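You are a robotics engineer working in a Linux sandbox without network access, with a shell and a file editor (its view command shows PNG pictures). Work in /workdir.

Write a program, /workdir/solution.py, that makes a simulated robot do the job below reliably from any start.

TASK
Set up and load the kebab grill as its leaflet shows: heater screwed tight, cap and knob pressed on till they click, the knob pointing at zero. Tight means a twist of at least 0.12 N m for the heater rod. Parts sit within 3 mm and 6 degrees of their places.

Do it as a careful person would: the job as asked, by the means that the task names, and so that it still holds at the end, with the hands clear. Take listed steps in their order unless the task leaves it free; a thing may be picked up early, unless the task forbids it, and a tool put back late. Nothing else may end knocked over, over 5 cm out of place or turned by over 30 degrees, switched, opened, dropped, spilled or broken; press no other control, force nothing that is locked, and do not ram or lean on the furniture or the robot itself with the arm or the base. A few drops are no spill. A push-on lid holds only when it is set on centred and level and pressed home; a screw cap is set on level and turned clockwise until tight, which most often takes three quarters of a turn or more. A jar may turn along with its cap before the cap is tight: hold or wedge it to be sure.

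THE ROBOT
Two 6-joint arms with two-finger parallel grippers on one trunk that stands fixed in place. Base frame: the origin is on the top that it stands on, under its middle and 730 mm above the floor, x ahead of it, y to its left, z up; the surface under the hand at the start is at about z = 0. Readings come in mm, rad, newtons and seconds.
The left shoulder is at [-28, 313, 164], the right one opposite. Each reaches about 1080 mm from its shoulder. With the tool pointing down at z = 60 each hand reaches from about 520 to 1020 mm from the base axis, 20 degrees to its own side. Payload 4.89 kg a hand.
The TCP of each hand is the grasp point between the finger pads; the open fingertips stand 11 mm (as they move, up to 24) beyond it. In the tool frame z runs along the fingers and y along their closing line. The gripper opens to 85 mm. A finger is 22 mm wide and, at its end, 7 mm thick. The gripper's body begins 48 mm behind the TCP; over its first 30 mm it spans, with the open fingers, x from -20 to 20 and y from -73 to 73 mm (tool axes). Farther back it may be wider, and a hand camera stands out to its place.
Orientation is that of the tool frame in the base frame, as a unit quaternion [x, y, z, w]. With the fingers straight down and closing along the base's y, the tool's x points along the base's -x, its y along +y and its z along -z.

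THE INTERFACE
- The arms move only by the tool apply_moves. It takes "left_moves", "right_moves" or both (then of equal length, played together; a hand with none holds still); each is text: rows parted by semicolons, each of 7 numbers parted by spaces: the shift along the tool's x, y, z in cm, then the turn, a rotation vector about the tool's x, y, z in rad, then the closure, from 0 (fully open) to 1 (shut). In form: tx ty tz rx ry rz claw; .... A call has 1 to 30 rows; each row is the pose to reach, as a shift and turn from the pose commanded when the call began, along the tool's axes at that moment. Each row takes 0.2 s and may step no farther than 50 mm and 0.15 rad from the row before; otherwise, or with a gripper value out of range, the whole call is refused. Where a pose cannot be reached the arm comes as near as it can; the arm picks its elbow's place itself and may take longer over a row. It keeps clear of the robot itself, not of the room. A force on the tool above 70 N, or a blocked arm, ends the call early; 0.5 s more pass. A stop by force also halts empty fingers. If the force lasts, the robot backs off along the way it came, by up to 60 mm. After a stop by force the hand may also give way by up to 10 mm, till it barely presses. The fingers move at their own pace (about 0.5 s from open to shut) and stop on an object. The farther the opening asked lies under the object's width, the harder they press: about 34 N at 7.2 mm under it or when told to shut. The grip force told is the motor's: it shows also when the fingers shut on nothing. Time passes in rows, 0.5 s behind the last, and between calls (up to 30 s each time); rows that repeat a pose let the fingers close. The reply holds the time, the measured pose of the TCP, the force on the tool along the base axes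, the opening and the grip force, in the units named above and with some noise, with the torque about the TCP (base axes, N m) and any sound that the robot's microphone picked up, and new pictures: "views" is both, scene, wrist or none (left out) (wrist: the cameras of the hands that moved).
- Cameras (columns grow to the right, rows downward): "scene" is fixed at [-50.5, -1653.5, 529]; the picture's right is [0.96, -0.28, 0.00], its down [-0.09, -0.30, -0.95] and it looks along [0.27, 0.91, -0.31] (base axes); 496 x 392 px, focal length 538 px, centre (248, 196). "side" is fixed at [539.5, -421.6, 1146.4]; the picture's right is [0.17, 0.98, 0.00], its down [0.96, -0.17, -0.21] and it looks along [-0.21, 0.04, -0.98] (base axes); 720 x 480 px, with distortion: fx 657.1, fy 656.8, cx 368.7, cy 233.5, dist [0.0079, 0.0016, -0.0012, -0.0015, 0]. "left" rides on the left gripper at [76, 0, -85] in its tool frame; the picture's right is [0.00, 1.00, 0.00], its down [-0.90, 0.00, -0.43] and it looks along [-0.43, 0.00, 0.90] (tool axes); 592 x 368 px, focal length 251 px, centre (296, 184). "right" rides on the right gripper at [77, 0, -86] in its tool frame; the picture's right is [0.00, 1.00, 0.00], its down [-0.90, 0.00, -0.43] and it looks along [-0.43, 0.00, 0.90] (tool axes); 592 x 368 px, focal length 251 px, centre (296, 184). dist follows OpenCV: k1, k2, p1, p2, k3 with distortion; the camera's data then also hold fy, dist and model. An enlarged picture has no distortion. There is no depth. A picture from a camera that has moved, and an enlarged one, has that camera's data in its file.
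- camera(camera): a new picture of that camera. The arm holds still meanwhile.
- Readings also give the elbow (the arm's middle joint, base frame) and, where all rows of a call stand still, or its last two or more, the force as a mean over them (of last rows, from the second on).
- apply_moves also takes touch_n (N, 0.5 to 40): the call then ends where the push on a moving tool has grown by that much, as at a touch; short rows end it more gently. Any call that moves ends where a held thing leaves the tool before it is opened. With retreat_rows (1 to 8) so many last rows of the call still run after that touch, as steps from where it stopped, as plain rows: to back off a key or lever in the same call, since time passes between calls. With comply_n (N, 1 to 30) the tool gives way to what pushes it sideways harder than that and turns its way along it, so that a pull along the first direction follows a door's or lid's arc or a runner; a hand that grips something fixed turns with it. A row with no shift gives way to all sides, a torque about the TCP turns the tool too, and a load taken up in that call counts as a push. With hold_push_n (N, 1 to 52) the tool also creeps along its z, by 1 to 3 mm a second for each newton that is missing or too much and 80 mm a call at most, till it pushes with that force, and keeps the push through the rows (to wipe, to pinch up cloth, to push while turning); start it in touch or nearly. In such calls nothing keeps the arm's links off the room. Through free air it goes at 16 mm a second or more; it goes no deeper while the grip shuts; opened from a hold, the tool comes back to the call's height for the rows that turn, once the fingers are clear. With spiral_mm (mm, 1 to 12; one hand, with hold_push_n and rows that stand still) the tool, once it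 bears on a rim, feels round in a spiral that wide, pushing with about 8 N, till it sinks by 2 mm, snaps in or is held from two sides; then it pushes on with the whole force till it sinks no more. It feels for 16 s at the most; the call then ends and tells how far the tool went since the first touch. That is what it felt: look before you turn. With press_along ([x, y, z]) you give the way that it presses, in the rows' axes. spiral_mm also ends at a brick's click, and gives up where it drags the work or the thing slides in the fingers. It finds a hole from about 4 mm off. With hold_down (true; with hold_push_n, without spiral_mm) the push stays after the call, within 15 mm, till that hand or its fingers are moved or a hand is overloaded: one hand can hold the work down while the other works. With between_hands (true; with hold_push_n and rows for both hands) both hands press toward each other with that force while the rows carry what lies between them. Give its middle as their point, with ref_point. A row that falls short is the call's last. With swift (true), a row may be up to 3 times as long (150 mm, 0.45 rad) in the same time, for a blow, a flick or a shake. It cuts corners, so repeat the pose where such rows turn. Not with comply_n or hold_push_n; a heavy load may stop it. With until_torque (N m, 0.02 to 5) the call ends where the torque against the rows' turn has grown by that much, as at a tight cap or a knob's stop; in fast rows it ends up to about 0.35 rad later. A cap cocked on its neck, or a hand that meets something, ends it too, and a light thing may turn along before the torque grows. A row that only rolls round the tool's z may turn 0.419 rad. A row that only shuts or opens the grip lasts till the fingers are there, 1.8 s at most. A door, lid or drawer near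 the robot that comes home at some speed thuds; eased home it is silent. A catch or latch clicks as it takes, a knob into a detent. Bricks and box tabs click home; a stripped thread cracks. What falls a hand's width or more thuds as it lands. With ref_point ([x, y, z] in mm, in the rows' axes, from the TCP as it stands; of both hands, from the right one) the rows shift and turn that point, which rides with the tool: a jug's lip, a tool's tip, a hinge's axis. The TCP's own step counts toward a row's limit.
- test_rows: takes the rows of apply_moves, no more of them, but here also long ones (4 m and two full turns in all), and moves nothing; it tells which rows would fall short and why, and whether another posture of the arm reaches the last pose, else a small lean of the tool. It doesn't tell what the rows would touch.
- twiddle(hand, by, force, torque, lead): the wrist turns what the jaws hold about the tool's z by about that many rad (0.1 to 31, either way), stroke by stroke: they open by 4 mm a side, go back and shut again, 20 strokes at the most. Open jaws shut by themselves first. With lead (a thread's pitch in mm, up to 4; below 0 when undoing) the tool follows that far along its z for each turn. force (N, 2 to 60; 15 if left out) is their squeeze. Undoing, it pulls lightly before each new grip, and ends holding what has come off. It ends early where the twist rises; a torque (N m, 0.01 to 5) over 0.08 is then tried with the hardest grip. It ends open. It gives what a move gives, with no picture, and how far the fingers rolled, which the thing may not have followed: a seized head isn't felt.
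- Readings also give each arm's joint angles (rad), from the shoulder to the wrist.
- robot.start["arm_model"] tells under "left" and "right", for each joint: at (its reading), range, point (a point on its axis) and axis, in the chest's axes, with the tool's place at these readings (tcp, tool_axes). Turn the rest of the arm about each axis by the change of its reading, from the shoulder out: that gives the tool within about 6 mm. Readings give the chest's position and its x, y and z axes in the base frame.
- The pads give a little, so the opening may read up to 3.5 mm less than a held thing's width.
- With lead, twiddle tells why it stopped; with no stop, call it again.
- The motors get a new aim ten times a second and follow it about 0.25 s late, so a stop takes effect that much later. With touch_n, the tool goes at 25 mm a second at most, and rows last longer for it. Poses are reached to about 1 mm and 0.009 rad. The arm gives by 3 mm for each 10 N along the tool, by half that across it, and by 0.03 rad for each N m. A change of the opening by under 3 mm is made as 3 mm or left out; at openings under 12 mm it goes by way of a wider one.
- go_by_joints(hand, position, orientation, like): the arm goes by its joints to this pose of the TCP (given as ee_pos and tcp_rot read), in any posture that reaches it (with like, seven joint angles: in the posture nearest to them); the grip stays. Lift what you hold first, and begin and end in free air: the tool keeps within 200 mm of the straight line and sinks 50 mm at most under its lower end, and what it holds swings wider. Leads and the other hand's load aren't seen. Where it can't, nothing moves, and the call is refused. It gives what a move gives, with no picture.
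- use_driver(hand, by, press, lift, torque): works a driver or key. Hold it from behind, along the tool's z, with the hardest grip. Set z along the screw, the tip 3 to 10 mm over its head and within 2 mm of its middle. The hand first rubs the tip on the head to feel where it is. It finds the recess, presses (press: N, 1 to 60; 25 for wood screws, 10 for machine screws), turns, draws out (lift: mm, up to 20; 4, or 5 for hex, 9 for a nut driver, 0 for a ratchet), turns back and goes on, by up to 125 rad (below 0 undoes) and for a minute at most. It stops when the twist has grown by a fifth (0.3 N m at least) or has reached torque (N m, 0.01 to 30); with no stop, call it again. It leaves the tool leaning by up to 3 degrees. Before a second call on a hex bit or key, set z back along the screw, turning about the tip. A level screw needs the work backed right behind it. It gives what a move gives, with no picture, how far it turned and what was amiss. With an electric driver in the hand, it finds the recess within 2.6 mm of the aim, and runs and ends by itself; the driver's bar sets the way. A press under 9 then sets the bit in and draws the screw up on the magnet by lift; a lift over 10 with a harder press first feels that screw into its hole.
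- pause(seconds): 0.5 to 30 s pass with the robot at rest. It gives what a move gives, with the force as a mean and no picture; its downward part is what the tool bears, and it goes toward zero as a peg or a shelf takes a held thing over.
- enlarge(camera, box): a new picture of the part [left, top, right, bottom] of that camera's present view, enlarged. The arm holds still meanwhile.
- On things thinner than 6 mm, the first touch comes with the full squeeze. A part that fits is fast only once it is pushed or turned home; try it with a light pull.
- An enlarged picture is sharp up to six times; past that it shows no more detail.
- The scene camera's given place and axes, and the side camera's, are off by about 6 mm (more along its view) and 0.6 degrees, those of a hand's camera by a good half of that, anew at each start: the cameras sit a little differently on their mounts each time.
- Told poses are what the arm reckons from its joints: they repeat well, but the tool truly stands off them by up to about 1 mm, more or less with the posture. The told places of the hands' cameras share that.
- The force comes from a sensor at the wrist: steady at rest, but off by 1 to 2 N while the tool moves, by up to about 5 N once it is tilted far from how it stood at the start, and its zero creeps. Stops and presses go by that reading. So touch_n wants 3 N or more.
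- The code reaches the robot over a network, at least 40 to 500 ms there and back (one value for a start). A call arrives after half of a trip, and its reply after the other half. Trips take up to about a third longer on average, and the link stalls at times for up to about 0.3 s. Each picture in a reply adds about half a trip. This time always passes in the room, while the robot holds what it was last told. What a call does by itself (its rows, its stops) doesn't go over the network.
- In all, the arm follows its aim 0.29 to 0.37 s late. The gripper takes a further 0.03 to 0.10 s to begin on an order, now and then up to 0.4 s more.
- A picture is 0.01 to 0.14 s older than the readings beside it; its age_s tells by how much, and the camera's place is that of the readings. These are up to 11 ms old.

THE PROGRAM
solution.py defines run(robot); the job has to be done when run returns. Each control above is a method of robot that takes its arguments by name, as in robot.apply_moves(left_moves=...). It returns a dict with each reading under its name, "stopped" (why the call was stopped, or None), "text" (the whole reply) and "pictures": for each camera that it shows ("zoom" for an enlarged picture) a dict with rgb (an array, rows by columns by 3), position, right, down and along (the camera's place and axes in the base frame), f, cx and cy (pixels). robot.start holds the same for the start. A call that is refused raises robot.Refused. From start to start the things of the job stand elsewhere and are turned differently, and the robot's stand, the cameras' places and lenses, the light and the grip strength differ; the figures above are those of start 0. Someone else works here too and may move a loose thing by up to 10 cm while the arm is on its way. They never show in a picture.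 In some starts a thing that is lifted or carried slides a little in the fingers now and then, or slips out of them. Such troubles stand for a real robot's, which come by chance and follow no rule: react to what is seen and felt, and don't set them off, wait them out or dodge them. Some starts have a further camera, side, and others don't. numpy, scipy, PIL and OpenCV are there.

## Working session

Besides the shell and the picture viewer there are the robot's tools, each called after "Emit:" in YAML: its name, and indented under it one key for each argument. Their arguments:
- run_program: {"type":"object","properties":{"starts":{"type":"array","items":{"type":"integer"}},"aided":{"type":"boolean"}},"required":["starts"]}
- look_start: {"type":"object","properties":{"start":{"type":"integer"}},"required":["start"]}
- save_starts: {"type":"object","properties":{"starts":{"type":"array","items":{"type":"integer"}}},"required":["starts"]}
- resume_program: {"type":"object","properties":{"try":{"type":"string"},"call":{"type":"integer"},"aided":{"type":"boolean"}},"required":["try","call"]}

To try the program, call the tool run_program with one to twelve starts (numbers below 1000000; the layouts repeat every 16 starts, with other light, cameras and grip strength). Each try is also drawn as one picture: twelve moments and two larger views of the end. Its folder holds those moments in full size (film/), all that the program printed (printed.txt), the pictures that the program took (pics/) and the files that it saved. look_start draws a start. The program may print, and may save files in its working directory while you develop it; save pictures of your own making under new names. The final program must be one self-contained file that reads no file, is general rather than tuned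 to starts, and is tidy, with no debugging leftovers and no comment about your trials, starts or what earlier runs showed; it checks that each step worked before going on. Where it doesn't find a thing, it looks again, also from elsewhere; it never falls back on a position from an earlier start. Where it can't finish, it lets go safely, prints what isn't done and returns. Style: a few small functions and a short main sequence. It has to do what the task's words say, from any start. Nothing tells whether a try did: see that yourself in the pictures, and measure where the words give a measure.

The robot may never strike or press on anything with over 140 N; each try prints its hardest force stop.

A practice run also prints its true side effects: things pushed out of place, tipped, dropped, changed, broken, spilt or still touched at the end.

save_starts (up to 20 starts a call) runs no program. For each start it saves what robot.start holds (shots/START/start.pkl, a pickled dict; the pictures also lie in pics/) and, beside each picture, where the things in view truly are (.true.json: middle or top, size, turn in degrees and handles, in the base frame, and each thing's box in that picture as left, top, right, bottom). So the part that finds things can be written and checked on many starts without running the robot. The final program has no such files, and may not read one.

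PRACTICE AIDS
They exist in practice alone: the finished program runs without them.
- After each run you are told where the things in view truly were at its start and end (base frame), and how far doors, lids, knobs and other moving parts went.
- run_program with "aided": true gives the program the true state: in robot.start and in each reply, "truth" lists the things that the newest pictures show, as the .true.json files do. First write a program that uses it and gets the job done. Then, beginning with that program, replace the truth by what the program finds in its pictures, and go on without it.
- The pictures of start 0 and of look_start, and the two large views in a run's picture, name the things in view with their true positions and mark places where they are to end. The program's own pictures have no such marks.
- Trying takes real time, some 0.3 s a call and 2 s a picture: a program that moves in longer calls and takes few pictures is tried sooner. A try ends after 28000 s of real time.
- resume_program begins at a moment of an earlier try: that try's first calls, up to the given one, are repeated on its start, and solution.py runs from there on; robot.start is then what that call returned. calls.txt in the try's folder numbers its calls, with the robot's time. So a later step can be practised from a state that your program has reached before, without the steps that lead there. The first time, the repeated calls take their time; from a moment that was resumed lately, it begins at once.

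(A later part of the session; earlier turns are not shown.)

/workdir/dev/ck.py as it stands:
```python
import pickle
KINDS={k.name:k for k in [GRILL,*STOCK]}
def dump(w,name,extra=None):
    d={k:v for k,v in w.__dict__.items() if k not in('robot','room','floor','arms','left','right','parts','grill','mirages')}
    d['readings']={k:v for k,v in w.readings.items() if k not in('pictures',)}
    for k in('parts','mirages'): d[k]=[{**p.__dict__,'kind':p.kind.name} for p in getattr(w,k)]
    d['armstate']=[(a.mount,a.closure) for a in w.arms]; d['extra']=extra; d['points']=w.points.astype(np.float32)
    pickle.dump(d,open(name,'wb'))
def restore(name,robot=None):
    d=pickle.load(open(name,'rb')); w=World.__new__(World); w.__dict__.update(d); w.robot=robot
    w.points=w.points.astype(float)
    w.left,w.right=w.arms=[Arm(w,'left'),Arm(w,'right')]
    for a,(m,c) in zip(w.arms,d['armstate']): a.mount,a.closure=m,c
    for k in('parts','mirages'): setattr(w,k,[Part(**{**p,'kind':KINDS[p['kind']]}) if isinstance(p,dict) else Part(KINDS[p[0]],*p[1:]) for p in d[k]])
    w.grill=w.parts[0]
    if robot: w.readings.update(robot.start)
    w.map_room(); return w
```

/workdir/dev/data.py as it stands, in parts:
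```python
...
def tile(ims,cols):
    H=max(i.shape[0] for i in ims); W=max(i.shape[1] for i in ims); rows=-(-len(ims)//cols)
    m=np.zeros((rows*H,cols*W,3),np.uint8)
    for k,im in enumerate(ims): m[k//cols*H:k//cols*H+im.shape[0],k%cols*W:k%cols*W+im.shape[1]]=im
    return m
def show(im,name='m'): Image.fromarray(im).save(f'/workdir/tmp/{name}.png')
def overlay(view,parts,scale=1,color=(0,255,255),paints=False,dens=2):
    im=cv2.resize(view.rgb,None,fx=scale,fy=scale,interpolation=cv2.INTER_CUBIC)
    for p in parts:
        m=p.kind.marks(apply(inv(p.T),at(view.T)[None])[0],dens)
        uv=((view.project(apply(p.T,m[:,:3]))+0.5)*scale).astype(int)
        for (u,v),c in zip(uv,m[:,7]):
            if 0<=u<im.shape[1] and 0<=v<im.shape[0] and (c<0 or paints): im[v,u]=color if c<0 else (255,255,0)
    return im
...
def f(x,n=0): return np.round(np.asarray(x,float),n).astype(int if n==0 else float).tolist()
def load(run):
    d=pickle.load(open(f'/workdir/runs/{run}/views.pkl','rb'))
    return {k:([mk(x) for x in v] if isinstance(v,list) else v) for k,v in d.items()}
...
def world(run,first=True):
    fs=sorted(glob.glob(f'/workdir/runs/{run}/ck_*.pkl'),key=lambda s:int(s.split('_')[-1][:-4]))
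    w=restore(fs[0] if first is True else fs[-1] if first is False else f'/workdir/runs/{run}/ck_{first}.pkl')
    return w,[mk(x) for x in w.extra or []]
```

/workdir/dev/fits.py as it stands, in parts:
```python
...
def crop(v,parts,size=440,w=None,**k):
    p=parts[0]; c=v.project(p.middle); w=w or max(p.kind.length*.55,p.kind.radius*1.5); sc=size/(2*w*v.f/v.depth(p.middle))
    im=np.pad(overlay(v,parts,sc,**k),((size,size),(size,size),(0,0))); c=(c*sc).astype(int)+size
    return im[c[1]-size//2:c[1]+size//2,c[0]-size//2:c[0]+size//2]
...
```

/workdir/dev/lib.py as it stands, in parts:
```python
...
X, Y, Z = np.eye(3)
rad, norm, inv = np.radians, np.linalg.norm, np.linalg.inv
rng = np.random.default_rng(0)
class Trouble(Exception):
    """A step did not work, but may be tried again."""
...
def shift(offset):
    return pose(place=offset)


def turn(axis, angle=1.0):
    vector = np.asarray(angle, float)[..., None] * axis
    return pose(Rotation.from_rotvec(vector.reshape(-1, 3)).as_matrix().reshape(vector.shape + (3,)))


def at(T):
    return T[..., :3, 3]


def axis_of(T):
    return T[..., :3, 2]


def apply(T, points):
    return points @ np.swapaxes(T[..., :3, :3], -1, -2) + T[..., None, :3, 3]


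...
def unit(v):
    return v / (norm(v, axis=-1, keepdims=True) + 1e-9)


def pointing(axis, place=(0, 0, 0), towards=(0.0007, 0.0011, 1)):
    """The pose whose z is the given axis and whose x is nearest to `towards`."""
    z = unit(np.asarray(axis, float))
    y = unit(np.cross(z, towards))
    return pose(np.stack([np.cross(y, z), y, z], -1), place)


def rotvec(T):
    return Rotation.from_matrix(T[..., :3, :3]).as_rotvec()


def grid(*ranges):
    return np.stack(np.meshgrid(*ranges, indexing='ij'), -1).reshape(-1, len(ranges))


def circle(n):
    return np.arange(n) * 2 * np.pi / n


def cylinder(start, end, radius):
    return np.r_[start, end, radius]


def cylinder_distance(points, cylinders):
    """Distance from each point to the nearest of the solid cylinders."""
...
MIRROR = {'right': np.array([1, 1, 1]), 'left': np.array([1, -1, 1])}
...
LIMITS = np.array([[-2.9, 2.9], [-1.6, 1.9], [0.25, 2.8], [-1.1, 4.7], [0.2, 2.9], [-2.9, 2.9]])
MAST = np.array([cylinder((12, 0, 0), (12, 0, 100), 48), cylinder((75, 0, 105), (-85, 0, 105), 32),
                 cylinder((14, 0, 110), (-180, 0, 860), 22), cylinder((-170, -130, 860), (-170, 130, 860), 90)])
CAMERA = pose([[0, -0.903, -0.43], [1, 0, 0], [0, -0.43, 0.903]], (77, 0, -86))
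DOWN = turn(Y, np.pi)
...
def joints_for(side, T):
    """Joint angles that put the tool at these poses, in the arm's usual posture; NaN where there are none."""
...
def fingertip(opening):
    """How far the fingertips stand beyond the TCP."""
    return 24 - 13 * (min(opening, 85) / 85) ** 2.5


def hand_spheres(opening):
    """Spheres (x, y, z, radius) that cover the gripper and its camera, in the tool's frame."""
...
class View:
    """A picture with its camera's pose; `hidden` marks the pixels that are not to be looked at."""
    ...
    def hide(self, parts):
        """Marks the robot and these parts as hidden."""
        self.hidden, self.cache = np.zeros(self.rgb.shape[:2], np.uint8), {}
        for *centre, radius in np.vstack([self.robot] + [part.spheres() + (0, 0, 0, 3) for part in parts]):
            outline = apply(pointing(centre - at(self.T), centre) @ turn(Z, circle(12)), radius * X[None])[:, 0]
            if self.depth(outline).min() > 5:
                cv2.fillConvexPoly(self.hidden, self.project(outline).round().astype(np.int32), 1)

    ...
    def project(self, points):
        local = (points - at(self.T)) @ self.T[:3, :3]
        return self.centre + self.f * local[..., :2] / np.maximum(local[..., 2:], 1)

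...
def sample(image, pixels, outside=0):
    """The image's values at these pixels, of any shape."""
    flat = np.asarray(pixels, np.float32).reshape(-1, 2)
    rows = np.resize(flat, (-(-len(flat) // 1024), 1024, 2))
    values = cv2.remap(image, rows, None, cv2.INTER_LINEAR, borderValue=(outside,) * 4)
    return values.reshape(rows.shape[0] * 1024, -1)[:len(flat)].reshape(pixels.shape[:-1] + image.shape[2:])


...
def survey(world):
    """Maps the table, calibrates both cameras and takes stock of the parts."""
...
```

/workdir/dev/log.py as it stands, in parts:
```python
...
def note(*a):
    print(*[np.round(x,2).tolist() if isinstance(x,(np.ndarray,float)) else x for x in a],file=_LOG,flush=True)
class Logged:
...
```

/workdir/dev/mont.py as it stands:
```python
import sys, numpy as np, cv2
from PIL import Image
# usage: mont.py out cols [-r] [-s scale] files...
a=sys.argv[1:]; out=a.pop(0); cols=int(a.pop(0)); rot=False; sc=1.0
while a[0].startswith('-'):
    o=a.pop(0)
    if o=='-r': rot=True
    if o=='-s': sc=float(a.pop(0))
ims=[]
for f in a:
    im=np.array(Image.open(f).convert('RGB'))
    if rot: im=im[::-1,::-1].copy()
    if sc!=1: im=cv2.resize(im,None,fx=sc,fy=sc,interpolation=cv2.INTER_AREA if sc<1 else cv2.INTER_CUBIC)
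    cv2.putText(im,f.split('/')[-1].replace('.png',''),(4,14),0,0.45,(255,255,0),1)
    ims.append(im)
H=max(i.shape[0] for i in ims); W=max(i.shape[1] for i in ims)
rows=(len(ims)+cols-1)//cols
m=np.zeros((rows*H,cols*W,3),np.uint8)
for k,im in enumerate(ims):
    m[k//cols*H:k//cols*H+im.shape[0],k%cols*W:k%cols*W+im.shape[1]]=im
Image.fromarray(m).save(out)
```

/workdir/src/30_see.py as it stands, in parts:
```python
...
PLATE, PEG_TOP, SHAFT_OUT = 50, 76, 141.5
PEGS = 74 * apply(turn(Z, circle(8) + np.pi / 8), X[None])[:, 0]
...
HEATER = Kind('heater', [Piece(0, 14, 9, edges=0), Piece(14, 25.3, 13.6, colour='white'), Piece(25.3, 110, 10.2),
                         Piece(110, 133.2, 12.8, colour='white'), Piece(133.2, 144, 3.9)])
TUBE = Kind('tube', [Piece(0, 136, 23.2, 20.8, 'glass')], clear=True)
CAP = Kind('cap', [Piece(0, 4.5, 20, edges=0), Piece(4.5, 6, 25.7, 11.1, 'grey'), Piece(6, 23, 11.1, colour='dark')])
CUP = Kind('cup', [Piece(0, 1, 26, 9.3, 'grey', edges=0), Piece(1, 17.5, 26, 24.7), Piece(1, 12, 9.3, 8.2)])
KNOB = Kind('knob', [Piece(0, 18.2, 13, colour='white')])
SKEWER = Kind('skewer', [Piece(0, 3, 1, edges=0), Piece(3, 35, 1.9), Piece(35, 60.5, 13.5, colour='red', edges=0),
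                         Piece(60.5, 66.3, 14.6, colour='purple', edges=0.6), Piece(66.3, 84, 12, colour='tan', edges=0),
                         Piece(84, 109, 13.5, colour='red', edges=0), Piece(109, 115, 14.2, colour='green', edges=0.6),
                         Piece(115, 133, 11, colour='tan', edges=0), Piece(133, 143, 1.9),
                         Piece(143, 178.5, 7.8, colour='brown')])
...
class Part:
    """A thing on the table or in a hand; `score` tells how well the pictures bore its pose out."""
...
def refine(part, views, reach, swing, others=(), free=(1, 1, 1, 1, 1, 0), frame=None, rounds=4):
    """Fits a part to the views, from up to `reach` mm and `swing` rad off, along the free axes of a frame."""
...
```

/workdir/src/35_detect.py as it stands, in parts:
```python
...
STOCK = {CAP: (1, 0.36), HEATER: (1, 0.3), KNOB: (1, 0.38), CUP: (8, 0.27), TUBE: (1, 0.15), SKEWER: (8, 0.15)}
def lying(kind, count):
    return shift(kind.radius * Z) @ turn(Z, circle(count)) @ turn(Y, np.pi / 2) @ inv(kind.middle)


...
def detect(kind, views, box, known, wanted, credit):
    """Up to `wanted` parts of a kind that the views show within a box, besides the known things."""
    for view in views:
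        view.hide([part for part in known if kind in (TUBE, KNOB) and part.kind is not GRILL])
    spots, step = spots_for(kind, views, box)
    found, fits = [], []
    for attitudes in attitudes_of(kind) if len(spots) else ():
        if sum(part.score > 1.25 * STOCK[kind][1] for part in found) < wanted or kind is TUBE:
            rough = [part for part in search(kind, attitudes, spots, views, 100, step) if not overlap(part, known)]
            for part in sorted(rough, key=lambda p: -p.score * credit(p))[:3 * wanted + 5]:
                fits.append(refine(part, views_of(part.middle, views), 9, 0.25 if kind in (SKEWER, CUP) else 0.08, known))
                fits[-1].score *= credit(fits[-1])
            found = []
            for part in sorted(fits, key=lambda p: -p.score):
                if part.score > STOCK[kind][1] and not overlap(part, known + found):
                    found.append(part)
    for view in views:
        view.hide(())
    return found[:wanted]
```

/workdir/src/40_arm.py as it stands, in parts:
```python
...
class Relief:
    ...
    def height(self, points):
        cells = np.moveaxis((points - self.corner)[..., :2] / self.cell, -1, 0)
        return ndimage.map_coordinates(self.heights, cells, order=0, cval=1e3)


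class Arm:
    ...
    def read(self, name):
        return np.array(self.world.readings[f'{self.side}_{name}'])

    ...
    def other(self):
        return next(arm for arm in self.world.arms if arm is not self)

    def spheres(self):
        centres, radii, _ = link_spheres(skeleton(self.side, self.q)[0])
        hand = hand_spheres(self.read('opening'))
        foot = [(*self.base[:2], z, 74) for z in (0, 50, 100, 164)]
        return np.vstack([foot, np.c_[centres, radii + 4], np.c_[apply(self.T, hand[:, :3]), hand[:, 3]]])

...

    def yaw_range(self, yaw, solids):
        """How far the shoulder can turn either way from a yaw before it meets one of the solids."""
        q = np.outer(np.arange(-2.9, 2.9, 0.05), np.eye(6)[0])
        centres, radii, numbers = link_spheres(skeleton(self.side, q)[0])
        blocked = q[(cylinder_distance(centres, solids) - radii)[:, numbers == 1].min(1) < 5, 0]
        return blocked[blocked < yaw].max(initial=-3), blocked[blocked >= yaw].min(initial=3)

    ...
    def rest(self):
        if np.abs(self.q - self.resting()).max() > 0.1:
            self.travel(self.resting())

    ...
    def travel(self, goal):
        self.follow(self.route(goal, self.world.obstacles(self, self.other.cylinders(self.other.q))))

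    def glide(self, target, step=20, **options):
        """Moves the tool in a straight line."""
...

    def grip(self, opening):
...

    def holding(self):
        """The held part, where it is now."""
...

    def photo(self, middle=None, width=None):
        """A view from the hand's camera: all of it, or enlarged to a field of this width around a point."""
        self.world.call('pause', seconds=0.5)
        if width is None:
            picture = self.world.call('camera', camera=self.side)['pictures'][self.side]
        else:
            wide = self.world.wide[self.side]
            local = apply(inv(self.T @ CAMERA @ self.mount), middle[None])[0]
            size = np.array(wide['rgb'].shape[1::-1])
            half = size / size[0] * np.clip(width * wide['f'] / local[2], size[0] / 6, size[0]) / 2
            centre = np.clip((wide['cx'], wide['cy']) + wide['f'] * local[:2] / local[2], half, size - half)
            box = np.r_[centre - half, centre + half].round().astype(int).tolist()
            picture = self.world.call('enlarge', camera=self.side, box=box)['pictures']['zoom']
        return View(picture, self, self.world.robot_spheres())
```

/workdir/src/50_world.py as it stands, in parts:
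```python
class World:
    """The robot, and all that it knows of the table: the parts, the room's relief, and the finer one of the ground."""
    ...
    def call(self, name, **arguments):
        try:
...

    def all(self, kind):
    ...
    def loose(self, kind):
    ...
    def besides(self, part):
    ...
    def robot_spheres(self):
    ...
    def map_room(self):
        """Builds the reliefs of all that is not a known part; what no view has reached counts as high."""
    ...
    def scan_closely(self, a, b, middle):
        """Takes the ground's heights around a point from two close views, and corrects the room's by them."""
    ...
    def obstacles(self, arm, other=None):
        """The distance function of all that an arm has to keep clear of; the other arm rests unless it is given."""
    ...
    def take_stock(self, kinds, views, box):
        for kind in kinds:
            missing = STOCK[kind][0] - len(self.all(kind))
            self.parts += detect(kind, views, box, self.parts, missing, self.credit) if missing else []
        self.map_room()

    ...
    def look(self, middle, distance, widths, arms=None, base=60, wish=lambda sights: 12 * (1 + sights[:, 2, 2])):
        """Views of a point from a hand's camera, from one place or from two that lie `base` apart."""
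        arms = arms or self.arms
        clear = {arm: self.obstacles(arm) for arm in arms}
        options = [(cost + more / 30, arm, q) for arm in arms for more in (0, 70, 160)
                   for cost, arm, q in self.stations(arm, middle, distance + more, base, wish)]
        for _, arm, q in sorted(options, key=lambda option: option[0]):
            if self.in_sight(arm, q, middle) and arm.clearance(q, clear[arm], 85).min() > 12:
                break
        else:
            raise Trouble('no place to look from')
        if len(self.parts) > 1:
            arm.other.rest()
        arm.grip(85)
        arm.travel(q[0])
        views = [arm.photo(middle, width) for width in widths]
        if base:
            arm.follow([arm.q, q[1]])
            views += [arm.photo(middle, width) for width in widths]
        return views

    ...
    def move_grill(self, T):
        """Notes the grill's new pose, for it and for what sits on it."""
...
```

```bash
cd /workdir && python3 - <<'E'
p='src/35_detect.py'; s=open(p).read()
s=s.replace(" < wanted or kind is TUBE:"," < wanted:")
s+='''

def with_mark(knob, views):
    """The knob's pose with its z out of the marked end and its x along the red mark; None if no mark shows."""
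    spokes = apply(turn(Z, circle(360)), np.outer(np.linspace(5, 11.5, 8), X) + KNOB.length * Z)
    best, contrast = None, 0.12
    for T in (knob.T, knob.T @ shift(KNOB.length * Z) @ DOWN):
        facing = [view for view in views if unit(at(view.T) - knob.middle) @ axis_of(T) > 0.3]
        logs = [np.log(sample(view.rgb, view.project(apply(T, spokes))) + 8.0) for view in facing]
        red = ndimage.gaussian_filter1d(sum(((log[..., 0] - log[..., 1]).mean(1) for log in logs), np.zeros(360)), 3, mode='wrap')
        if (red.max() - np.median(red)) / max(len(facing), 1) > contrast:
            best, contrast = T @ turn(Z, circle(360)[red.argmax()]), (red.max() - np.median(red)) / len(facing)
    return best
'''
open(p,'w').write(s)
p='src/50_world.py'; s=open(p).read()
s=s.replace('''            self.parts += detect(kind, views, box, self.parts, missing, self.credit) if missing else []
        self.map_room()''','''            self.parts += detect(kind, views, box, self.parts, missing, self.credit) if missing else []
            self.map_room()''')
open(p,'w').write(s)
p='src/40_arm.py'; s=open(p).read()
a=s.index("    def photo(self")
s=s[:a]+'''    def photo(self, points=None, least=0):
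        """A view from the hand's camera: all of it, or enlarged around some points, to a field at least so wide."""
        self.world.call('pause', seconds=0.5)
        if points is None:
            picture = self.world.call('camera', camera=self.side)['pictures'][self.side]
        else:
            wide = self.world.wide[self.side]
            local = apply(inv(self.T @ CAMERA @ self.mount), np.reshape(points, (-1, 3)))
            size = np.array(wide['rgb'].shape[1::-1])
            pixels = np.clip((wide['cx'], wide['cy']) + wide['f'] * local[:, :2] / np.maximum(local[:, 2:], 1), 0, size)
            share = max(*(np.ptp(pixels, axis=0) / size * 1.15), least * wide['f'] / local[:, 2].mean() / size[0])
            half = size * np.clip(share, 1 / 6, 1) / 2
            centre = np.clip((pixels.min(0) + pixels.max(0)) / 2, half, size - half)
            box = np.r_[centre - half, centre + half].round().astype(int).tolist()
            picture = self.world.call('enlarge', camera=self.side, box=box)['pictures']['zoom']
        return View(picture, self, self.world.robot_spheres())
'''
open(p,'w').write(s)
p='src/50_world.py'; s=open(p).read()
s=s.replace("[arm.photo(middle, width) for width in widths]","[arm.photo(middle, width) if width else arm.photo() for width in widths]")
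open(p,'w').write(s)
p='src/30_see.py'; s=open(p).read()
s=s.replace('''    def spheres(self):
        """Spheres (x''','''    def outline(self):
        """Points around the part's two ends."""
        return apply(self.T @ turn(Z, circle(8)), self.kind.radius * X + np.outer([0, self.kind.length], Z)).reshape(-1, 3)

    def spheres(self):
        """Spheres (x''')
open(p,'w').write(s)
E
cat > src/60_plan.py <<'E'


# ---------------------------------------------------------------- planning a part's way

@dataclass
class Handling:
    """How a kind is held and seated."""
    width: float                # between the pads
    lowest: float               # the lowest level on the part that the pads reach
    tilts: tuple                # of the tool against the part, in degrees, the best first; above 0 the camera is low
    seats: np.ndarray           # in the grill's frame
    mouth: float                # how far above its seat the part meets the grill
    beyond: tuple = (11.5,)     # how far the pads reach past the part's axis
    play: tuple = (16,)         # how much wider than the part the hand opens


CENTRE = np.zeros((1, 3))
HANDLING = {HEATER: Handling(25.6, 113, (0, 20, -20, 45, -45), shift(CENTRE + 47.5 * Z), 14),
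            TUBE: Handling(46.4, 106, (0, 20, -20, 45, -45, 55), shift(CENTRE + PLATE * Z), 142, (13,)),
            CAP: Handling(22.2, 8, (0, 15, -15, 30, -30), shift(CENTRE + 181.5 * Z), 10.5),
            CUP: Handling(52, 8, (12, 20, 0, 30, -20, -35), shift(PEGS + PLATE * Z), 26, play=(14, 8)),
            SKEWER: Handling(15.6, 145, (40, 34), shift(PEGS + PLATE * Z), 26, (12, 9, 6), (14, 7)),
            KNOB: Handling(26, 3, (0, 15, -15, 30, -30, 45, -45, 60, -60), shift(CENTRE - SHAFT_OUT * X + 32.5 * Z), 10, (10.5,))}
RISE, CUP_DROP = 75, 11


@dataclass
class Leg:
    """One carry: the arm, its opening, the tool's pose in the part's frame, and the part's pose at the end."""
    cost: float
    arm: Arm
    opening: float
    grip: np.ndarray
    goal: np.ndarray


class Grips:
    """The ways to hold a kind: `poses` of the tool in the part's frame, by style and by spin around the part."""

    def __init__(self, kind, tilts):
        handling = HANDLING[kind]
        tilt, beyond, play = grid(rad(tilts), handling.beyond, handling.play).T
        tips = np.c_[np.sign(tilt) * (beyond - 11 * np.cos(tilt)), 0 * tilt, handling.lowest + 11 * np.abs(np.sin(tilt))]
        styles = shift(tips) @ DOWN @ turn(Y, -tilt) @ shift(-fingertip(handling.width) * Z)
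        self.kind, self.poses, self.openings = kind, turn(Z, circle(24)) @ styles[:, None], handling.width + play
        self.costs = grid(*(np.arange(len(values)) for values in (tilts, handling.beyond, handling.play))) @ (0.8, 1, 2)

    def rate(self, world, arm, T, top):
        """The cost of each grip for a part at T, for a hand that comes down from `top` above; infinite where it cannot."""
        tools = T @ self.poses
        rises = np.r_[0, 12, np.linspace(30, top, int(top / 35) + 1)]
        reach = shift(np.outer([fingertip(HANDLING[self.kind].width) - fingertip(o) for o in self.openings], Z))
        q = joints_for(arm.side, shift(np.outer(rises, Z))[:, None, None] @ tools @ reach[:, None])
        low, high = arm.yaw_range(arm.yaw_towards(world.grill.middle), world.solids())
        usable = (np.abs(np.diff(q, axis=0)).max((0, 3)) < 0.5) & (tools[..., 2, 2] < 0.1) & (np.abs(tools[..., 2, 1]) < 0.55)
        usable &= (low < q[0, ..., 0]) & (q[0, ..., 0] < high)
        strain = (((q[0] - LIMITS.mean(1)) / np.ptp(LIMITS, axis=1) * 2) ** 4).sum(-1)
        costs = np.where(usable, 2 * strain + self.costs[:, None] / 2, np.inf)
        distance = world.obstacles(arm)
        for level, opening in product(q, np.unique(self.openings)):
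            chosen = np.isfinite(costs) & (self.openings == opening)[:, None]
            gaps, radii = arm.gaps(level[chosen], distance, opening)
            crowding = np.exp(-np.maximum(gaps, 0) / (2 + 0.25 * radii)) @ np.sqrt(radii) / 12
            costs[chosen] += np.where(gaps.min(1) > 0.3, crowding, np.inf)
        return costs

    def rate_all(self, world, T, top=RISE):
        return np.stack([self.rate(world, arm, T, top) for arm in world.arms])

    def leg(self, world, start, end, goal, keyed=False):
        """The cheapest carry, from the costs at its two ends; a keyed part may not spin at its goal."""
        totals = start + (end if keyed else end.min(-1, keepdims=True))
        arm, style, spin = np.unravel_index(totals.argmin(), totals.shape)
        more = 0 if keyed else circle(24)[end[arm, style].argmin()] - circle(24)[spin]
        return Leg(totals.min(), world.arms[arm], self.openings[style], self.poses[style, spin], goal @ turn(Z, more))


def hover_height(kind):
    return HANDLING[kind].mouth + 22


def seat_costs(world, grips, seat):
    drop = CUP_DROP if grips.kind is CUP else 0
    return grips.rate_all(world, shift(drop * Z) @ seat, max(hover_height(grips.kind), RISE))


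def direct_leg(world, part, seat):
    grips = Grips(part.kind, HANDLING[part.kind].tilts)
    return grips.leg(world, grips.rate_all(world, part.T), seat_costs(world, grips, seat), seat, part.kind is KNOB)


def free_places(world, part):
    """Poses in which a part could be put down on level ground, well clear of all else, the nearest first."""
    kind, middle = part.kind, world.grill.middle
    attitudes = lying(kind, 12) if kind in (SKEWER, HEATER) else turn(Z, circle(6 if kind is KNOB else 1))
    spots = grid(np.arange(130, 560, 30), middle[1] + np.arange(-540, 560, 30), [0])
    poses = (shift(spots)[:, None] @ attitudes).reshape(-1, 4, 4)
    spheres = Part(kind, np.eye(4)).spheres()
    centres = apply(poses, spheres[:, :3])
    rim = (centres[:, :, None] + (spheres[0, 3] + 8) * apply(turn(Z, circle(4)), X[None])[:, 0]).reshape(len(poses), -1, 3)
    heights = np.maximum(np.maximum(world.floor.height(rim), world.room.height(rim)), 0)
    others = np.vstack([MAST] + [cylinder(arm.base * (1, 1, 0), arm.base, 100) for arm in world.arms] + [p.solids() for p in world.besides(part)])
    level = np.flatnonzero((np.ptp(heights, axis=1) < 1) & (heights[:, 0] <= world.BOARD))
    level = level[cylinder_distance(centres[level], others).min(1) > spheres[0, 3] + 20]
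    poses = shift(np.outer(heights[level, 0], Z)) @ poses[level]
    unsure = ~np.isfinite(world.ground[tuple(np.moveaxis((rim[level, :, :2] - world.CORNER) / 4, -1, 0).astype(int))]).all(1)
    way = norm(at(poses @ kind.middle) - part.middle, axis=1) + norm(at(poses @ kind.middle) - middle, axis=1)
    return poses[np.argsort(way + 400 * unsure + 300 * rng.random(len(way)))]


def relay_leg(world, part, seat):
    """The cheapest carry to a free place from where the part can be taken to its seat."""
    seating = Grips(part.kind, HANDLING[part.kind].tilts)
    moving = Grips(part.kind, (90, 65, -90, -65, 45) if part.kind is SKEWER else (*HANDLING[part.kind].tilts, 45, -45))
    start, end = moving.rate_all(world, part.T), seat_costs(world, seating, seat)
    legs = []
    for place in free_places(world, part)[:80] if np.isfinite(start).any() and np.isfinite(end).any() else ():
        place = place if place[2, 2] > 0.5 else pointing(axis_of(place), at(place))
        second = seating.leg(world, seating.rate_all(world, place), end, seat, part.kind is KNOB)
        if second.cost < np.inf:
            first = moving.leg(world, start, moving.rate_all(world, place), place, part.kind is KNOB and part.upright)
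            first.cost += second.cost
            legs += [first] if first.cost < np.inf else []
        if len(legs) >= 6:
            break
    if not legs:
        raise Trouble(f'no way to move the {part.kind.name}')
    return min(legs, key=lambda leg: leg.cost)


def burden(world, part):
    """How much of the other loose parts lies on top of a part."""
    solids = part.solids()
    points = np.linspace(solids[:, :3], solids[:, 3:6], 4)[None] + np.outer([12, 24, 36], Z)[:, None, None]
    others = np.vstack([MAST] + [other.solids() for other in world.besides(part) if not other.placed])
    return (cylinder_distance(points, others) < 0.5 * solids[:, 6] + 1).any(0).sum()
E
python3 - <<'E'
p='/workdir/src/40_arm.py'; s=open(p).read()
s=s.replace('''    def yaw_range(self''','''    def yaw_towards(self, point):
        x, y, _ = (point - self.base) * MIRROR[self.side]
        return np.arctan2(y, x)

    def yaw_range(self''')
open(p,'w').write(s)
E
cat > src/70_hand.py <<'E'


# ---------------------------------------------------------------- handling a part

def fit_closely(world, part, views):
    """A part's pose from close views; one that nearly stands upright is taken to do so."""
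    swing = 0.2 if part.kind in (SKEWER, CUP, CAP, KNOB) else 0.06
    fit = refine(part, views, 9, swing, world.besides(part), rounds=6)
    level = pointing(Z, at(fit.T), fit.T[:3, 0])
    if fit.T[2, 2] > np.cos(rad(7)):
        return refine(Part(part.kind, level), views, 2, 0, world.besides(part), rounds=2)
    return Part(part.kind, pointing(axis_of(fit.T), at(fit.T)), fit.score)


def inspect(world, part):
    """Measures a loose part and the ground around it from close by; a part that is not there is struck off."""
    kind = part.kind
    middle = at(part.T @ shift(0.65 * kind.length * Z))
    views = world.look(middle, 250, [330 if kind.length > 100 else 220])
    fit = fit_closely(world, part, views)
    note('inspect', kind.name, at(fit.T), axis_of(fit.T), fit.score, 'moved', norm(fit.middle - part.middle))
    if fit.score < STOCK[kind][1]:
        world.parts.remove(part)
        world.mirages.append(part)
        raise Trouble(f'a {kind.name} is not where it was seen')
    part.T, part.score = fit.T, fit.score
    world.scan_closely(*views, middle)
    if kind is KNOB:
        find_mark(world, part, views)


def find_mark(world, knob, views):
    """Turns the knob's frame to its red mark, looking at either end of one that lies."""
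    for end in (0, 1, -1):
        if end:
            wanted = unit(end * axis_of(knob.T) + 1.4 * Z)
            views = world.look(knob.middle, 220, [150], base=0, wish=lambda sights: 20 * (1 + axis_of(sights) @ wanted))
        T = with_mark(knob, views)
        if T is not None:
            knob.T = T if T[2, 2] > 0.8 else pointing(axis_of(T), at(T))
            return
    raise Trouble("the knob's mark does not show")


def pick_up(world, part, leg):
    """Checks from above that the part is still there, then grips and lifts it."""
    arm, width = leg.arm, HANDLING[part.kind].width
    arm.other.rest()
    arm.grip(leg.opening)
    arm.travel(joints_for(arm.side, shift(RISE * Z) @ part.T @ leg.grip))
    view = arm.photo(part.outline(), 110)
    seen = refine(part, [view], 4, 0.03, world.besides(part), (1, 1, 0, 0, 0, not part.upright), shift(part.middle))
    note('check', part.kind.name, seen.score, seen.middle - part.middle)
    if seen.score < 0.8 * STOCK[part.kind][1] or norm(seen.middle - part.middle) > 5:
        raise Trouble(f'the {part.kind.name} has been moved')
    tool = seen.T @ leg.grip
    if not arm.glide(shift(20 * Z) @ tool, 5, touch_n=6)['stopped']:
        arm.glide(tool, 2, touch_n=4)
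    if norm(at(arm.T) - at(tool)) > 4:
        raise Trouble(f'the fingers met something beside the {part.kind.name}')
    arm.grip(width - 10)
    arm.held, arm.grasp = part, inv(arm.T) @ seen.T
    check_grip(arm)
    arm.glide(shift(15 * Z) @ arm.T, 5)
    arm.glide(shift(RISE * Z) @ tool, 15)
    check_grip(arm)


def check_grip(arm):
    if not -4.5 < arm.read('opening') - HANDLING[arm.held.kind].width < 3:
        raise Trouble(f'the {arm.held.kind.name} is not in the hand')


def let_go(arm, opening, rise=RISE):
    """Opens the hand and takes it up; gives the part that it held."""
    part = arm.held
    part.T, arm.held = arm.holding().T, None
    arm.grip(opening)
    arm.glide(shift(rise * Z) @ arm.T, 12)
    return part


def put_down(leg):
    """Sets the held part on the table."""
    arm, tool = leg.arm, leg.goal @ leg.grip
    arm.travel(joints_for(arm.side, shift(RISE * Z) @ tool))
    check_grip(arm)
    if not arm.glide(shift(18 * Z) @ tool, 5, touch_n=5)['stopped']:
        arm.glide(shift(-1 * Z) @ tool, 1.5, touch_n=3)
    let_go(arm, leg.opening)


def line_up(world, arm, seat, height):
    """Brings the held part to a height right above its seat, by views of both; gives the tool's pose at the seat."""
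    kind = arm.held.kind
    for attempt in range(4):
        goal, held = world.grill.T @ seat, arm.holding()
        mouth = shift(HANDLING[kind].mouth * Z) @ goal
        view = arm.photo(np.vstack([held.outline(), at(mouth), at(goal)]), 170)
        others = [part for part in world.parts if part is not arm.held and part is not world.grill]
        frame = arm.T @ shift(10 * Z)
        held = refine(held, [view], 3 if attempt else 7, 0.04 if attempt else 0.12, (), (1, 0.3, 1, 0.1, 1, 0.1), frame, 5)
        grill = refine(world.grill, [view], 4, 0.02, others + [held], (1, 1, 0, 0, 0, 1), world.grill.T)
        note('line_up', kind.name, 'held', held.score, at(held.T) - at(arm.holding().T), np.degrees(rotvec(inv(arm.holding().T) @ held.T)), 'grill', grill.score, at(grill.T) - at(world.grill.T))
        if min(held.score, grill.score) < 0.12:
            raise Trouble(f'the {kind.name} or its seat does not show')
        arm.grasp = inv(arm.T) @ held.T
        world.move_grill(grill.T)
        goal = world.grill.T @ seat
        tool = (goal if kind is KNOB else pointing(Z, at(goal), held.T[:3, 0])) @ inv(arm.grasp)
        off = norm(at(held.T) - at(goal) - height * Z)
        arm.glide(shift(height * Z) @ tool, 6)
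        if off < 1.5:
            return tool
    raise Trouble(f'the {kind.name} could not be lined up')


def lower(arm, tool, depth=0.0, force=5):
    """Lowers the tool gently towards a pose, or a depth beyond it; gives how far above it the tool has stopped."""
    gap = (at(arm.T) - at(tool))[2]
    while gap + depth > 0.5:
        gap = max(gap - 55, -depth)
        if arm.glide(shift(gap * Z) @ tool, 2, touch_n=force)['stopped']:
            break
    return (at(arm.T) - at(tool))[2]


def press(arm, force, rows=2, **options):
    """Pushes straight down with a force."""
    return arm.play(np.zeros((rows, 6)), hold_push_n=force, press_along=(-arm.T[2, :3]).tolist(), **options)
E
cat > dev/m_try.py <<'E'

import time,os
RESUME=None
def stage(w,kind,k=0):
    part=w.loose(kind)[0]; inspect(w,part); seat=HANDLING[kind].seats[k]
    t=time.time(); leg=direct_leg(w,part,w.grill.T@seat); note('leg',leg.cost,leg.arm.side,axis_of(leg.grip),time.time()-t)
    pick_up(w,part,leg); arm=leg.arm
    arm.travel(joints_for(arm.side,shift(hover_height(kind)*Z)@leg.goal@leg.grip))
    return leg,line_up(w,arm,seat,HANDLING[kind].mouth+8)
def run(robot):
    r=Logged(robot)
    if RESUME: w=restore(RESUME,r)
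    else:
        w=World(r); views=survey(w)
        for v in views: v.cache={}
        dump(w,f'ck_{r.n}.pkl',[v.__dict__ for v in views])
    leg,tool=stage(w,HEATER); arm=leg.arm
    note('gap',lower(arm,tool))
    press(arm,8)
    note('gap',(at(arm.T)-at(tool))[2])
    for k in range(2):
        w.call('twiddle',hand=arm.side,by=8,force=25,torque=0.2,lead=3)
        note('gap',(at(arm.T)-at(tool))[2])
    arm.closure=1-arm.read('opening')/85
    let_go(arm,50); arm.photo()
E
dev/build.sh dev/log.py dev/ck.py dev/m_try.py; python3 -c "import solution"; rm -f log.txt
cat > tmp/t.py <<'E'
import sys; sys.path.insert(0,'dev')
from data import *
w,vs=world('015_start15')
for kind in HANDLING:
    for part in w.loose(kind)[:3]:
        t=time.time(); leg=direct_leg(w,part,w.grill.T@HANDLING[kind].seats[0]); print(kind.name,f(leg.cost,1),leg.arm.side,f(axis_of(leg.grip),2),f(time.time()-t,1),burden(w,part))
t=time.time(); part=w.loose(SKEWER)[0]; leg=relay_leg(w,part,w.grill.T@HANDLING[SKEWER].seats[0]); print(leg.cost,at(leg.goal),axis_of(leg.goal),time.time()-t)
E
python3 tmp/t.py
```

```text
heater 0.9 left [0.0, -0.0, -1.0] 0.4 0
tube 1.8 right [0.0, 0.0, -1.0] 0.4 0
cap 1.9 left [0.25, 0.07, -0.97] 0.3 0
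cup 1.4 right [0.2, -0.05, -0.98] 0.8 0
cup 1.2 right [-0.05, 0.2, -0.98] 1.0 0
cup 1.0 left [0.2, -0.05, -0.98] 1.1 0
skewer 2.3 right [0.62, -0.17, -0.77] 0.4 0
skewer inf left [0.64, 0.0, -0.77] 0.4 0
skewer inf left [0.64, 0.0, -0.77] 0.4 0
knob 1.4 left [0.0, -0.0, -1.0] 0.5 0
4.828550580941604 [ 160.   -565.32   14.6 ] [-0. -1.  0.] 2.2558717727661133
```

Emit:
run_program:
  starts: [0]

```text
start 0: the program ran to its end; ended at 313 s after 115 calls; force stops 0; side effects: none; picture: runs/016_start0/film.png
truly, at the start (base frame, mm): grill base middle [333.0, -430.0, 38.0], turned -92.0 degrees; drip cup middle [240.0, -243.0, 19.0], turned 90.0 degrees; lamb skewer middle [145.0, -753.0, 17.0], turned 135.0 degrees; drip cup middle [481.0, 47.0, 9.0], turned 11.0 degrees; lamb skewer middle [357.0, -692.0, 16.0], turned -149.0 degrees; drip cup middle [41.0, -205.0, 9.0], turned 142.0 degrees; lamb skewer middle [225.0, -494.0, 35.0], turned -116.0 degrees; drip cup middle [320.0, -188.0, 19.0], turned -97.0 degrees; lamb skewer middle [254.0, -531.0, 40.0], turned 6.0 degrees; drip cup middle [240.0, -100.0, 19.0], turned 90.0 degrees; lamb skewer middle [168.0, -674.0, 22.0], turned 126.0 degrees; drip cup middle [316.0, -101.0, 19.0], turned 90.0 degrees; lamb skewer middle [473.0, -596.0, 15.0], turned -34.0 degrees; drip cup middle [155.0, -206.0, 9.0], turned 5.0 degrees; lamb skewer middle [143.0, -564.0, 15.0], turned 25.0 degrees; drip cup middle [218.0, -24.0, 19.0], turned -119.0 degrees
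truly, at the end (base frame, mm): grill base middle [333.0, -430.0, 38.0], turned -92.0 degrees; drip cup middle [240.0, -243.0, 19.0], turned 90.0 degrees; lamb skewer middle [145.0, -753.0, 17.0], turned 135.0 degrees; drip cup middle [481.0, 47.0, 9.0], turned 11.0 degrees; lamb skewer middle [357.0, -692.0, 16.0], turned -149.0 degrees; drip cup middle [41.0, -205.0, 9.0], turned 142.0 degrees; lamb skewer middle [225.0, -494.0, 35.0], turned -118.0 degrees; drip cup middle [320.0, -188.0, 19.0], turned -97.0 degrees; lamb skewer middle [254.0, -531.0, 40.0], turned 14.0 degrees; drip cup middle [240.0, -100.0, 19.0], turned 90.0 degrees; lamb skewer middle [168.0, -674.0, 22.0], turned 126.0 degrees; drip cup middle [316.0, -101.0, 19.0], turned 90.0 degrees; lamb skewer middle [473.0, -596.0, 15.0], turned -34.0 degrees; drip cup middle [155.0, -206.0, 9.0], turned 5.0 degrees; lamb skewer middle [143.0, -564.0, 15.0], turned 25.0 degrees; drip cup middle [218.0, -24.0, 19.0], turned -119.0 degrees
```

```bash
cd /workdir && cat > dev/lg.sh <<'E'
#!/bin/bash
# usage: lg.sh run from [to]   compact log
awk -v a=$2 -v b=${3:-99999} '/^#/{n=substr($1,2)+0} n>=a&&n<=b' /workdir/runs/$1/log.txt | grep -v -E '^#[0-9]+ (pause|enlarge|camera)' | sed -E "s/apply_moves //; s/ t=[0-9.]+//; s/ q=\[[^]]*\]//; s/ last=\[[^]]*\]//; s/, /,/g; s/ \| *$//" | cut -c1-${W:-330}
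E
chmod +x dev/lg.sh; ls runs/016_start0; dev/lg.sh 016_start0 92
```

```text
calls.txt
ck_84.pkl
film
film.png
log.txt
pics
printed.txt
solution.py
#92 right  rows=1 p=[-65.8,-288.9,656.6] F=[0.1,0.1,-0.5] M=[-0.03,0.03,0.01] o=42.0 g=0.0
#93 right  rows=28 p=[403.6,-36.6,223.4] F=[-0.1,0.3,-0.3] M=[-0.06,0.01,0.01] o=42.0 g=0.0
check heater 0.43 [-0.08,0.34,0.0]
#96 right {'touch_n': 6} rows=12 p=[403.7,-39.7,167.1] F=[0.4,0.3,-0.1] M=[-0.04,0.07,0.01] o=42.0 g=0.0
#97 right {'touch_n': 4} rows=10 p=[404.4,-39.0,147.1] F=[0.3,0.4,-0.2] M=[-0.06,0.04,0.01] o=42.0 g=0.1
#98 right  rows=1 p=[404.3,-39.0,147.1] F=[0.0,-0.4,0.4] M=[0.02,0.01,0.02] o=25.7 g=29.6
#99 right  rows=3 p=[403.9,-39.5,162.2] F=[0.8,0.6,-2.1] M=[-0.11,0.1,-0.02] o=25.7 g=29.7
#100 right  rows=4 p=[404.0,-38.9,222.4] F=[0.2,0.1,-1.0] M=[-0.05,0.06,0.02] o=25.7 g=30.3
#101 right  rows=19 p=[364.6,-430.7,220.3] F=[0.7,-0.1,-0.5] M=[0.04,0.12,0.01] o=25.7 g=29.7
line_up heater held 0.35 [0.08,-0.41,-3.3] [0.05,-0.59,-0.2] grill 0.33 [0.06,-0.35,0.0]
#104 right  rows=2 p=[365.4,-432.9,209.2] F=[0.1,0.5,-0.7] M=[-0.08,0.02,0.02] o=25.7 g=29.8
line_up heater held 0.34 [0.15,0.2,-0.34] [-0.04,0.01,0.07] grill 0.34 [-0.08,0.12,0.0]
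#107 right  rows=1 p=[365.4,-432.8,208.9] F=[-0.2,0.5,-0.8] M=[-0.08,-0.04,0.03] o=25.7 g=29.4
#108 right {'touch_n': 5} rows=11 p=[365.6,-431.2,199.2] F=[0.6,1.2,0.4] M=[-0.11,0.16,0.03] o=25.7 g=29.6 | stopped in row 7 (right hand): the force on the tool changed by as much as was asked; the commanded pose now lies on the row's line,as far along as the tool got
gap 11.8
#109 right {'hold_push_n': 8,'press_along': [-0.010157559068414148,0.0008572875940093786,0.9999480431761207]} rows=2 p=[365.7,-431.3,199.2] F=[-3.9,6.2,9.1] M=[0.02,0.22,0.02] o=25.7 g=29.5
gap 11.8
#110 twiddle right {'by': 8,'force': 25,'torque': 0.2,'lead': 3} rows=1 p=[365.6,-431.5,196.9] F=[0.0,0.3,-0.3] M=[-0.03,0.0,0.0] o=38.9 g=0.1 | fingers rolled: 7.994 / strokes: 4
gap 9.5
#111 twiddle right {'by': 8,'force': 25,'torque': 0.2,'lead': 3} rows=1 p=[365.8,-431.6,193.9] F=[0.5,0.3,-0.1] M=[-0.05,0.07,0.01] o=38.9 g=0.0 | fingers rolled: 7.994 / strokes: 4
gap 6.5
#112 right  rows=1 p=[365.8,-431.5,193.8] F=[0.5,0.2,-0.1] M=[-0.04,0.07,0.01] o=49.7 g=0.0
#113 right  rows=7 p=[365.2,-431.2,268.9] F=[-0.3,0.3,-0.6] M=[-0.05,-0.06,0.0] o=49.7 g=0.1
```

```bash
cd /workdir && grep -E '^#(10[1-9]) apply' runs/016_start0/log.txt | sed -E 's/ F=.*//' | cut -c1-220; grep -E '^(inspect|leg)' runs/016_start0/log.txt; ls runs/016_start0/pics | tail -7; python3 dev/mont.py tmp/m.png 2 $(ls runs/016_start0/pics/*.png | tail -4)
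```

```text
#101 apply_moves right  rows=19 last=[23.09 -31.94 0.28 -0.00 -0.00 1.09 0.82] t=230.0 p=[364.6, -430.7, 220.3] q=[-0.49, -0.53, 2.28, 1.76, 1.57, 0.07]
#104 apply_moves right  rows=2 last=[-0.17 -0.09 1.14 -0.01 0.02 0.00 0.82] t=232.5 p=[365.4, -432.9, 209.2] q=[-0.5, -0.51, 2.29, 1.77, 1.56, 0.06]
#107 apply_moves right  rows=1 last=[0.00 0.04 -0.02 0.01 0.00 0.00 0.82] t=234.9 p=[365.4, -432.8, 208.9] q=[-0.49, -0.5, 2.29, 1.77, 1.57, 0.07]
#108 apply_moves right {'touch_n': 5} rows=11 last=[-0.04 0.03 2.15 -0.00 -0.01 -0.00 0.82] t=236.8 p=[365.6, -431.2, 199.2] q=[-0.49, -0.5, 2.31, 1.81, 1.57, 0.07]
#109 apply_moves right {'hold_push_n': 8, 'press_along': [-0.010157559068414148, 0.0008572875940093786, 0.9999480431761207]} rows=2 last=[0.00 0.00 0.00 0.00 0.00 0.00 0.82] t=237.9 p=[365.7, -431.3, 199.2] q=[-0.49, -0.
inspect heater [403.97, -39.58, 10.84] [0.0, 0.0, 1.0] 0.66 moved 0.47
leg 1.24 right [0.0, 0.0, -1.0] 0.34
116_zoom.png
126_zoom.json
126_zoom.png
129_zoom.json
129_zoom.png
140_right.json
140_right.png
```

View /workdir/tmp/m.png

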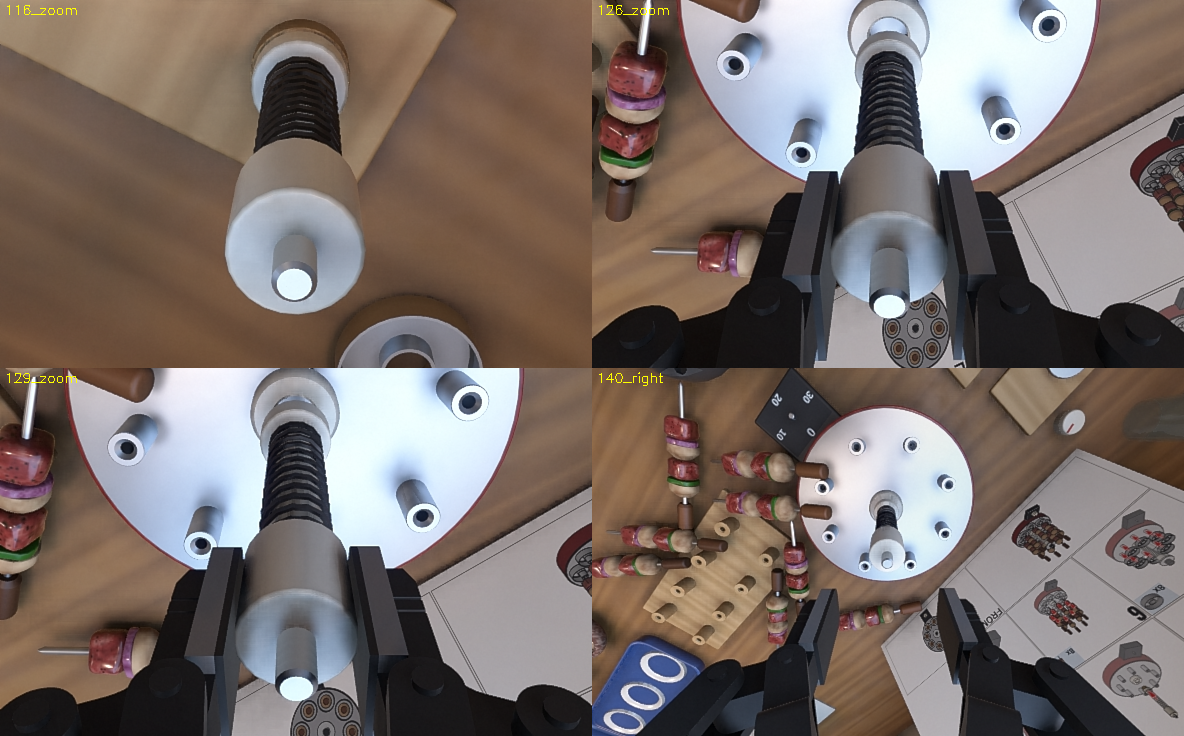

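```bash
cd /workdir && cat runs/016_start0/pics/126_zoom.json | tr -d ' \n' | head -c 600; echo; cat >> dev/data.py <<'E'
def pic(run,n,w,side,opening=85):
    fn=glob.glob(f'/workdir/runs/{run}/pics/{n:03d}_*.png')[0]; j=json.load(open(fn[:-4]+'.json'))
    j['rgb']=np.array(Image.open(fn).convert('RGB')); arm=getattr(w,side)
    v=View(j,arm,np.zeros((0,4))); v.tool=v.told@inv(CAMERA); h=hand_spheres(opening)
    v.robot=np.c_[apply(v.tool,h[:,:3]),h[:,3]]; v.hide(()); return v
E
cat > tmp/t.py <<'E'
import sys; sys.path.insert(0,'dev')
from fits import *
R='016_start0'; w,vs=world(R); print(f(at(w.grill.T),1),f(at(w.right.mount),2),f(np.degrees(rotvec(w.right.mount)),2))
ims=[]
for n,o,p in ((116,42,(404,-39.5,11)),(126,25.7,(364.6,-430.7,84)),(129,25.7,(365.4,-432,72)),(140,50,(365.4,-431,57))):
    v=pic(R,n,w,'right',o)
    for k in range(2):
        h=refine(Part(HEATER,shift(p)),[v],6,0.03*k,rounds=6); print(n,f(at(h.T),1),f(axis_of(h.T),3),f(h.score,2))
    ps=[h]
    if n>116:
        g=refine(w.grill,[v],4,0.02,[h],free=(1,1,1,0,0,1),frame=w.grill.T); print('   grill',f(at(g.T),1),f(g.score,2)); ps.append(g)
    ims.append(overlay(v,ps,1.5) if n<140 else crop(v,ps,550))
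show(tile(ims,2))
E
python3 tmp/t.py
```

```text
{"position":[298.2,-389.1,306.3],"right":[0.5287,0.8488,-0.0033],"down":[0.7639,-0.4742,0.4378],"along":[0.3701,-0.2339,-0.8991],"f":511.1,"cx":297.0,"cy":103.7,"age_s":0.041}
[364.6, -431.0, 0.0] [0.54, -2.04, 3.23] [0.27, -0.05, 0.17]
116 [403.2, -39.6, 12.5] [0.0, 0.0, 1.0] 0.44
116 [403.1, -40.0, 12.4] [0.001, 0.004, 1.0] 0.45
126 [364.5, -430.5, 84.8] [0.0, 0.0, 1.0] 0.35
126 [364.0, -430.7, 85.5] [-0.0, 0.007, 1.0] 0.37
   grill [364.5, -431.2, 0.5] 0.33
129 [364.6, -431.4, 69.2] [0.0, 0.0, 1.0] 0.33
129 [363.4, -430.1, 73.9] [0.012, -0.014, 1.0] 0.35
   grill [364.5, -431.2, 0.2] 0.35
140 [365.3, -431.3, 56.5] [0.0, 0.0, 1.0] 0.43
140 [366.2, -432.3, 58.6] [-0.013, 0.015, 1.0] 0.44
   grill [364.7, -431.4, -1.4] 0.49
```

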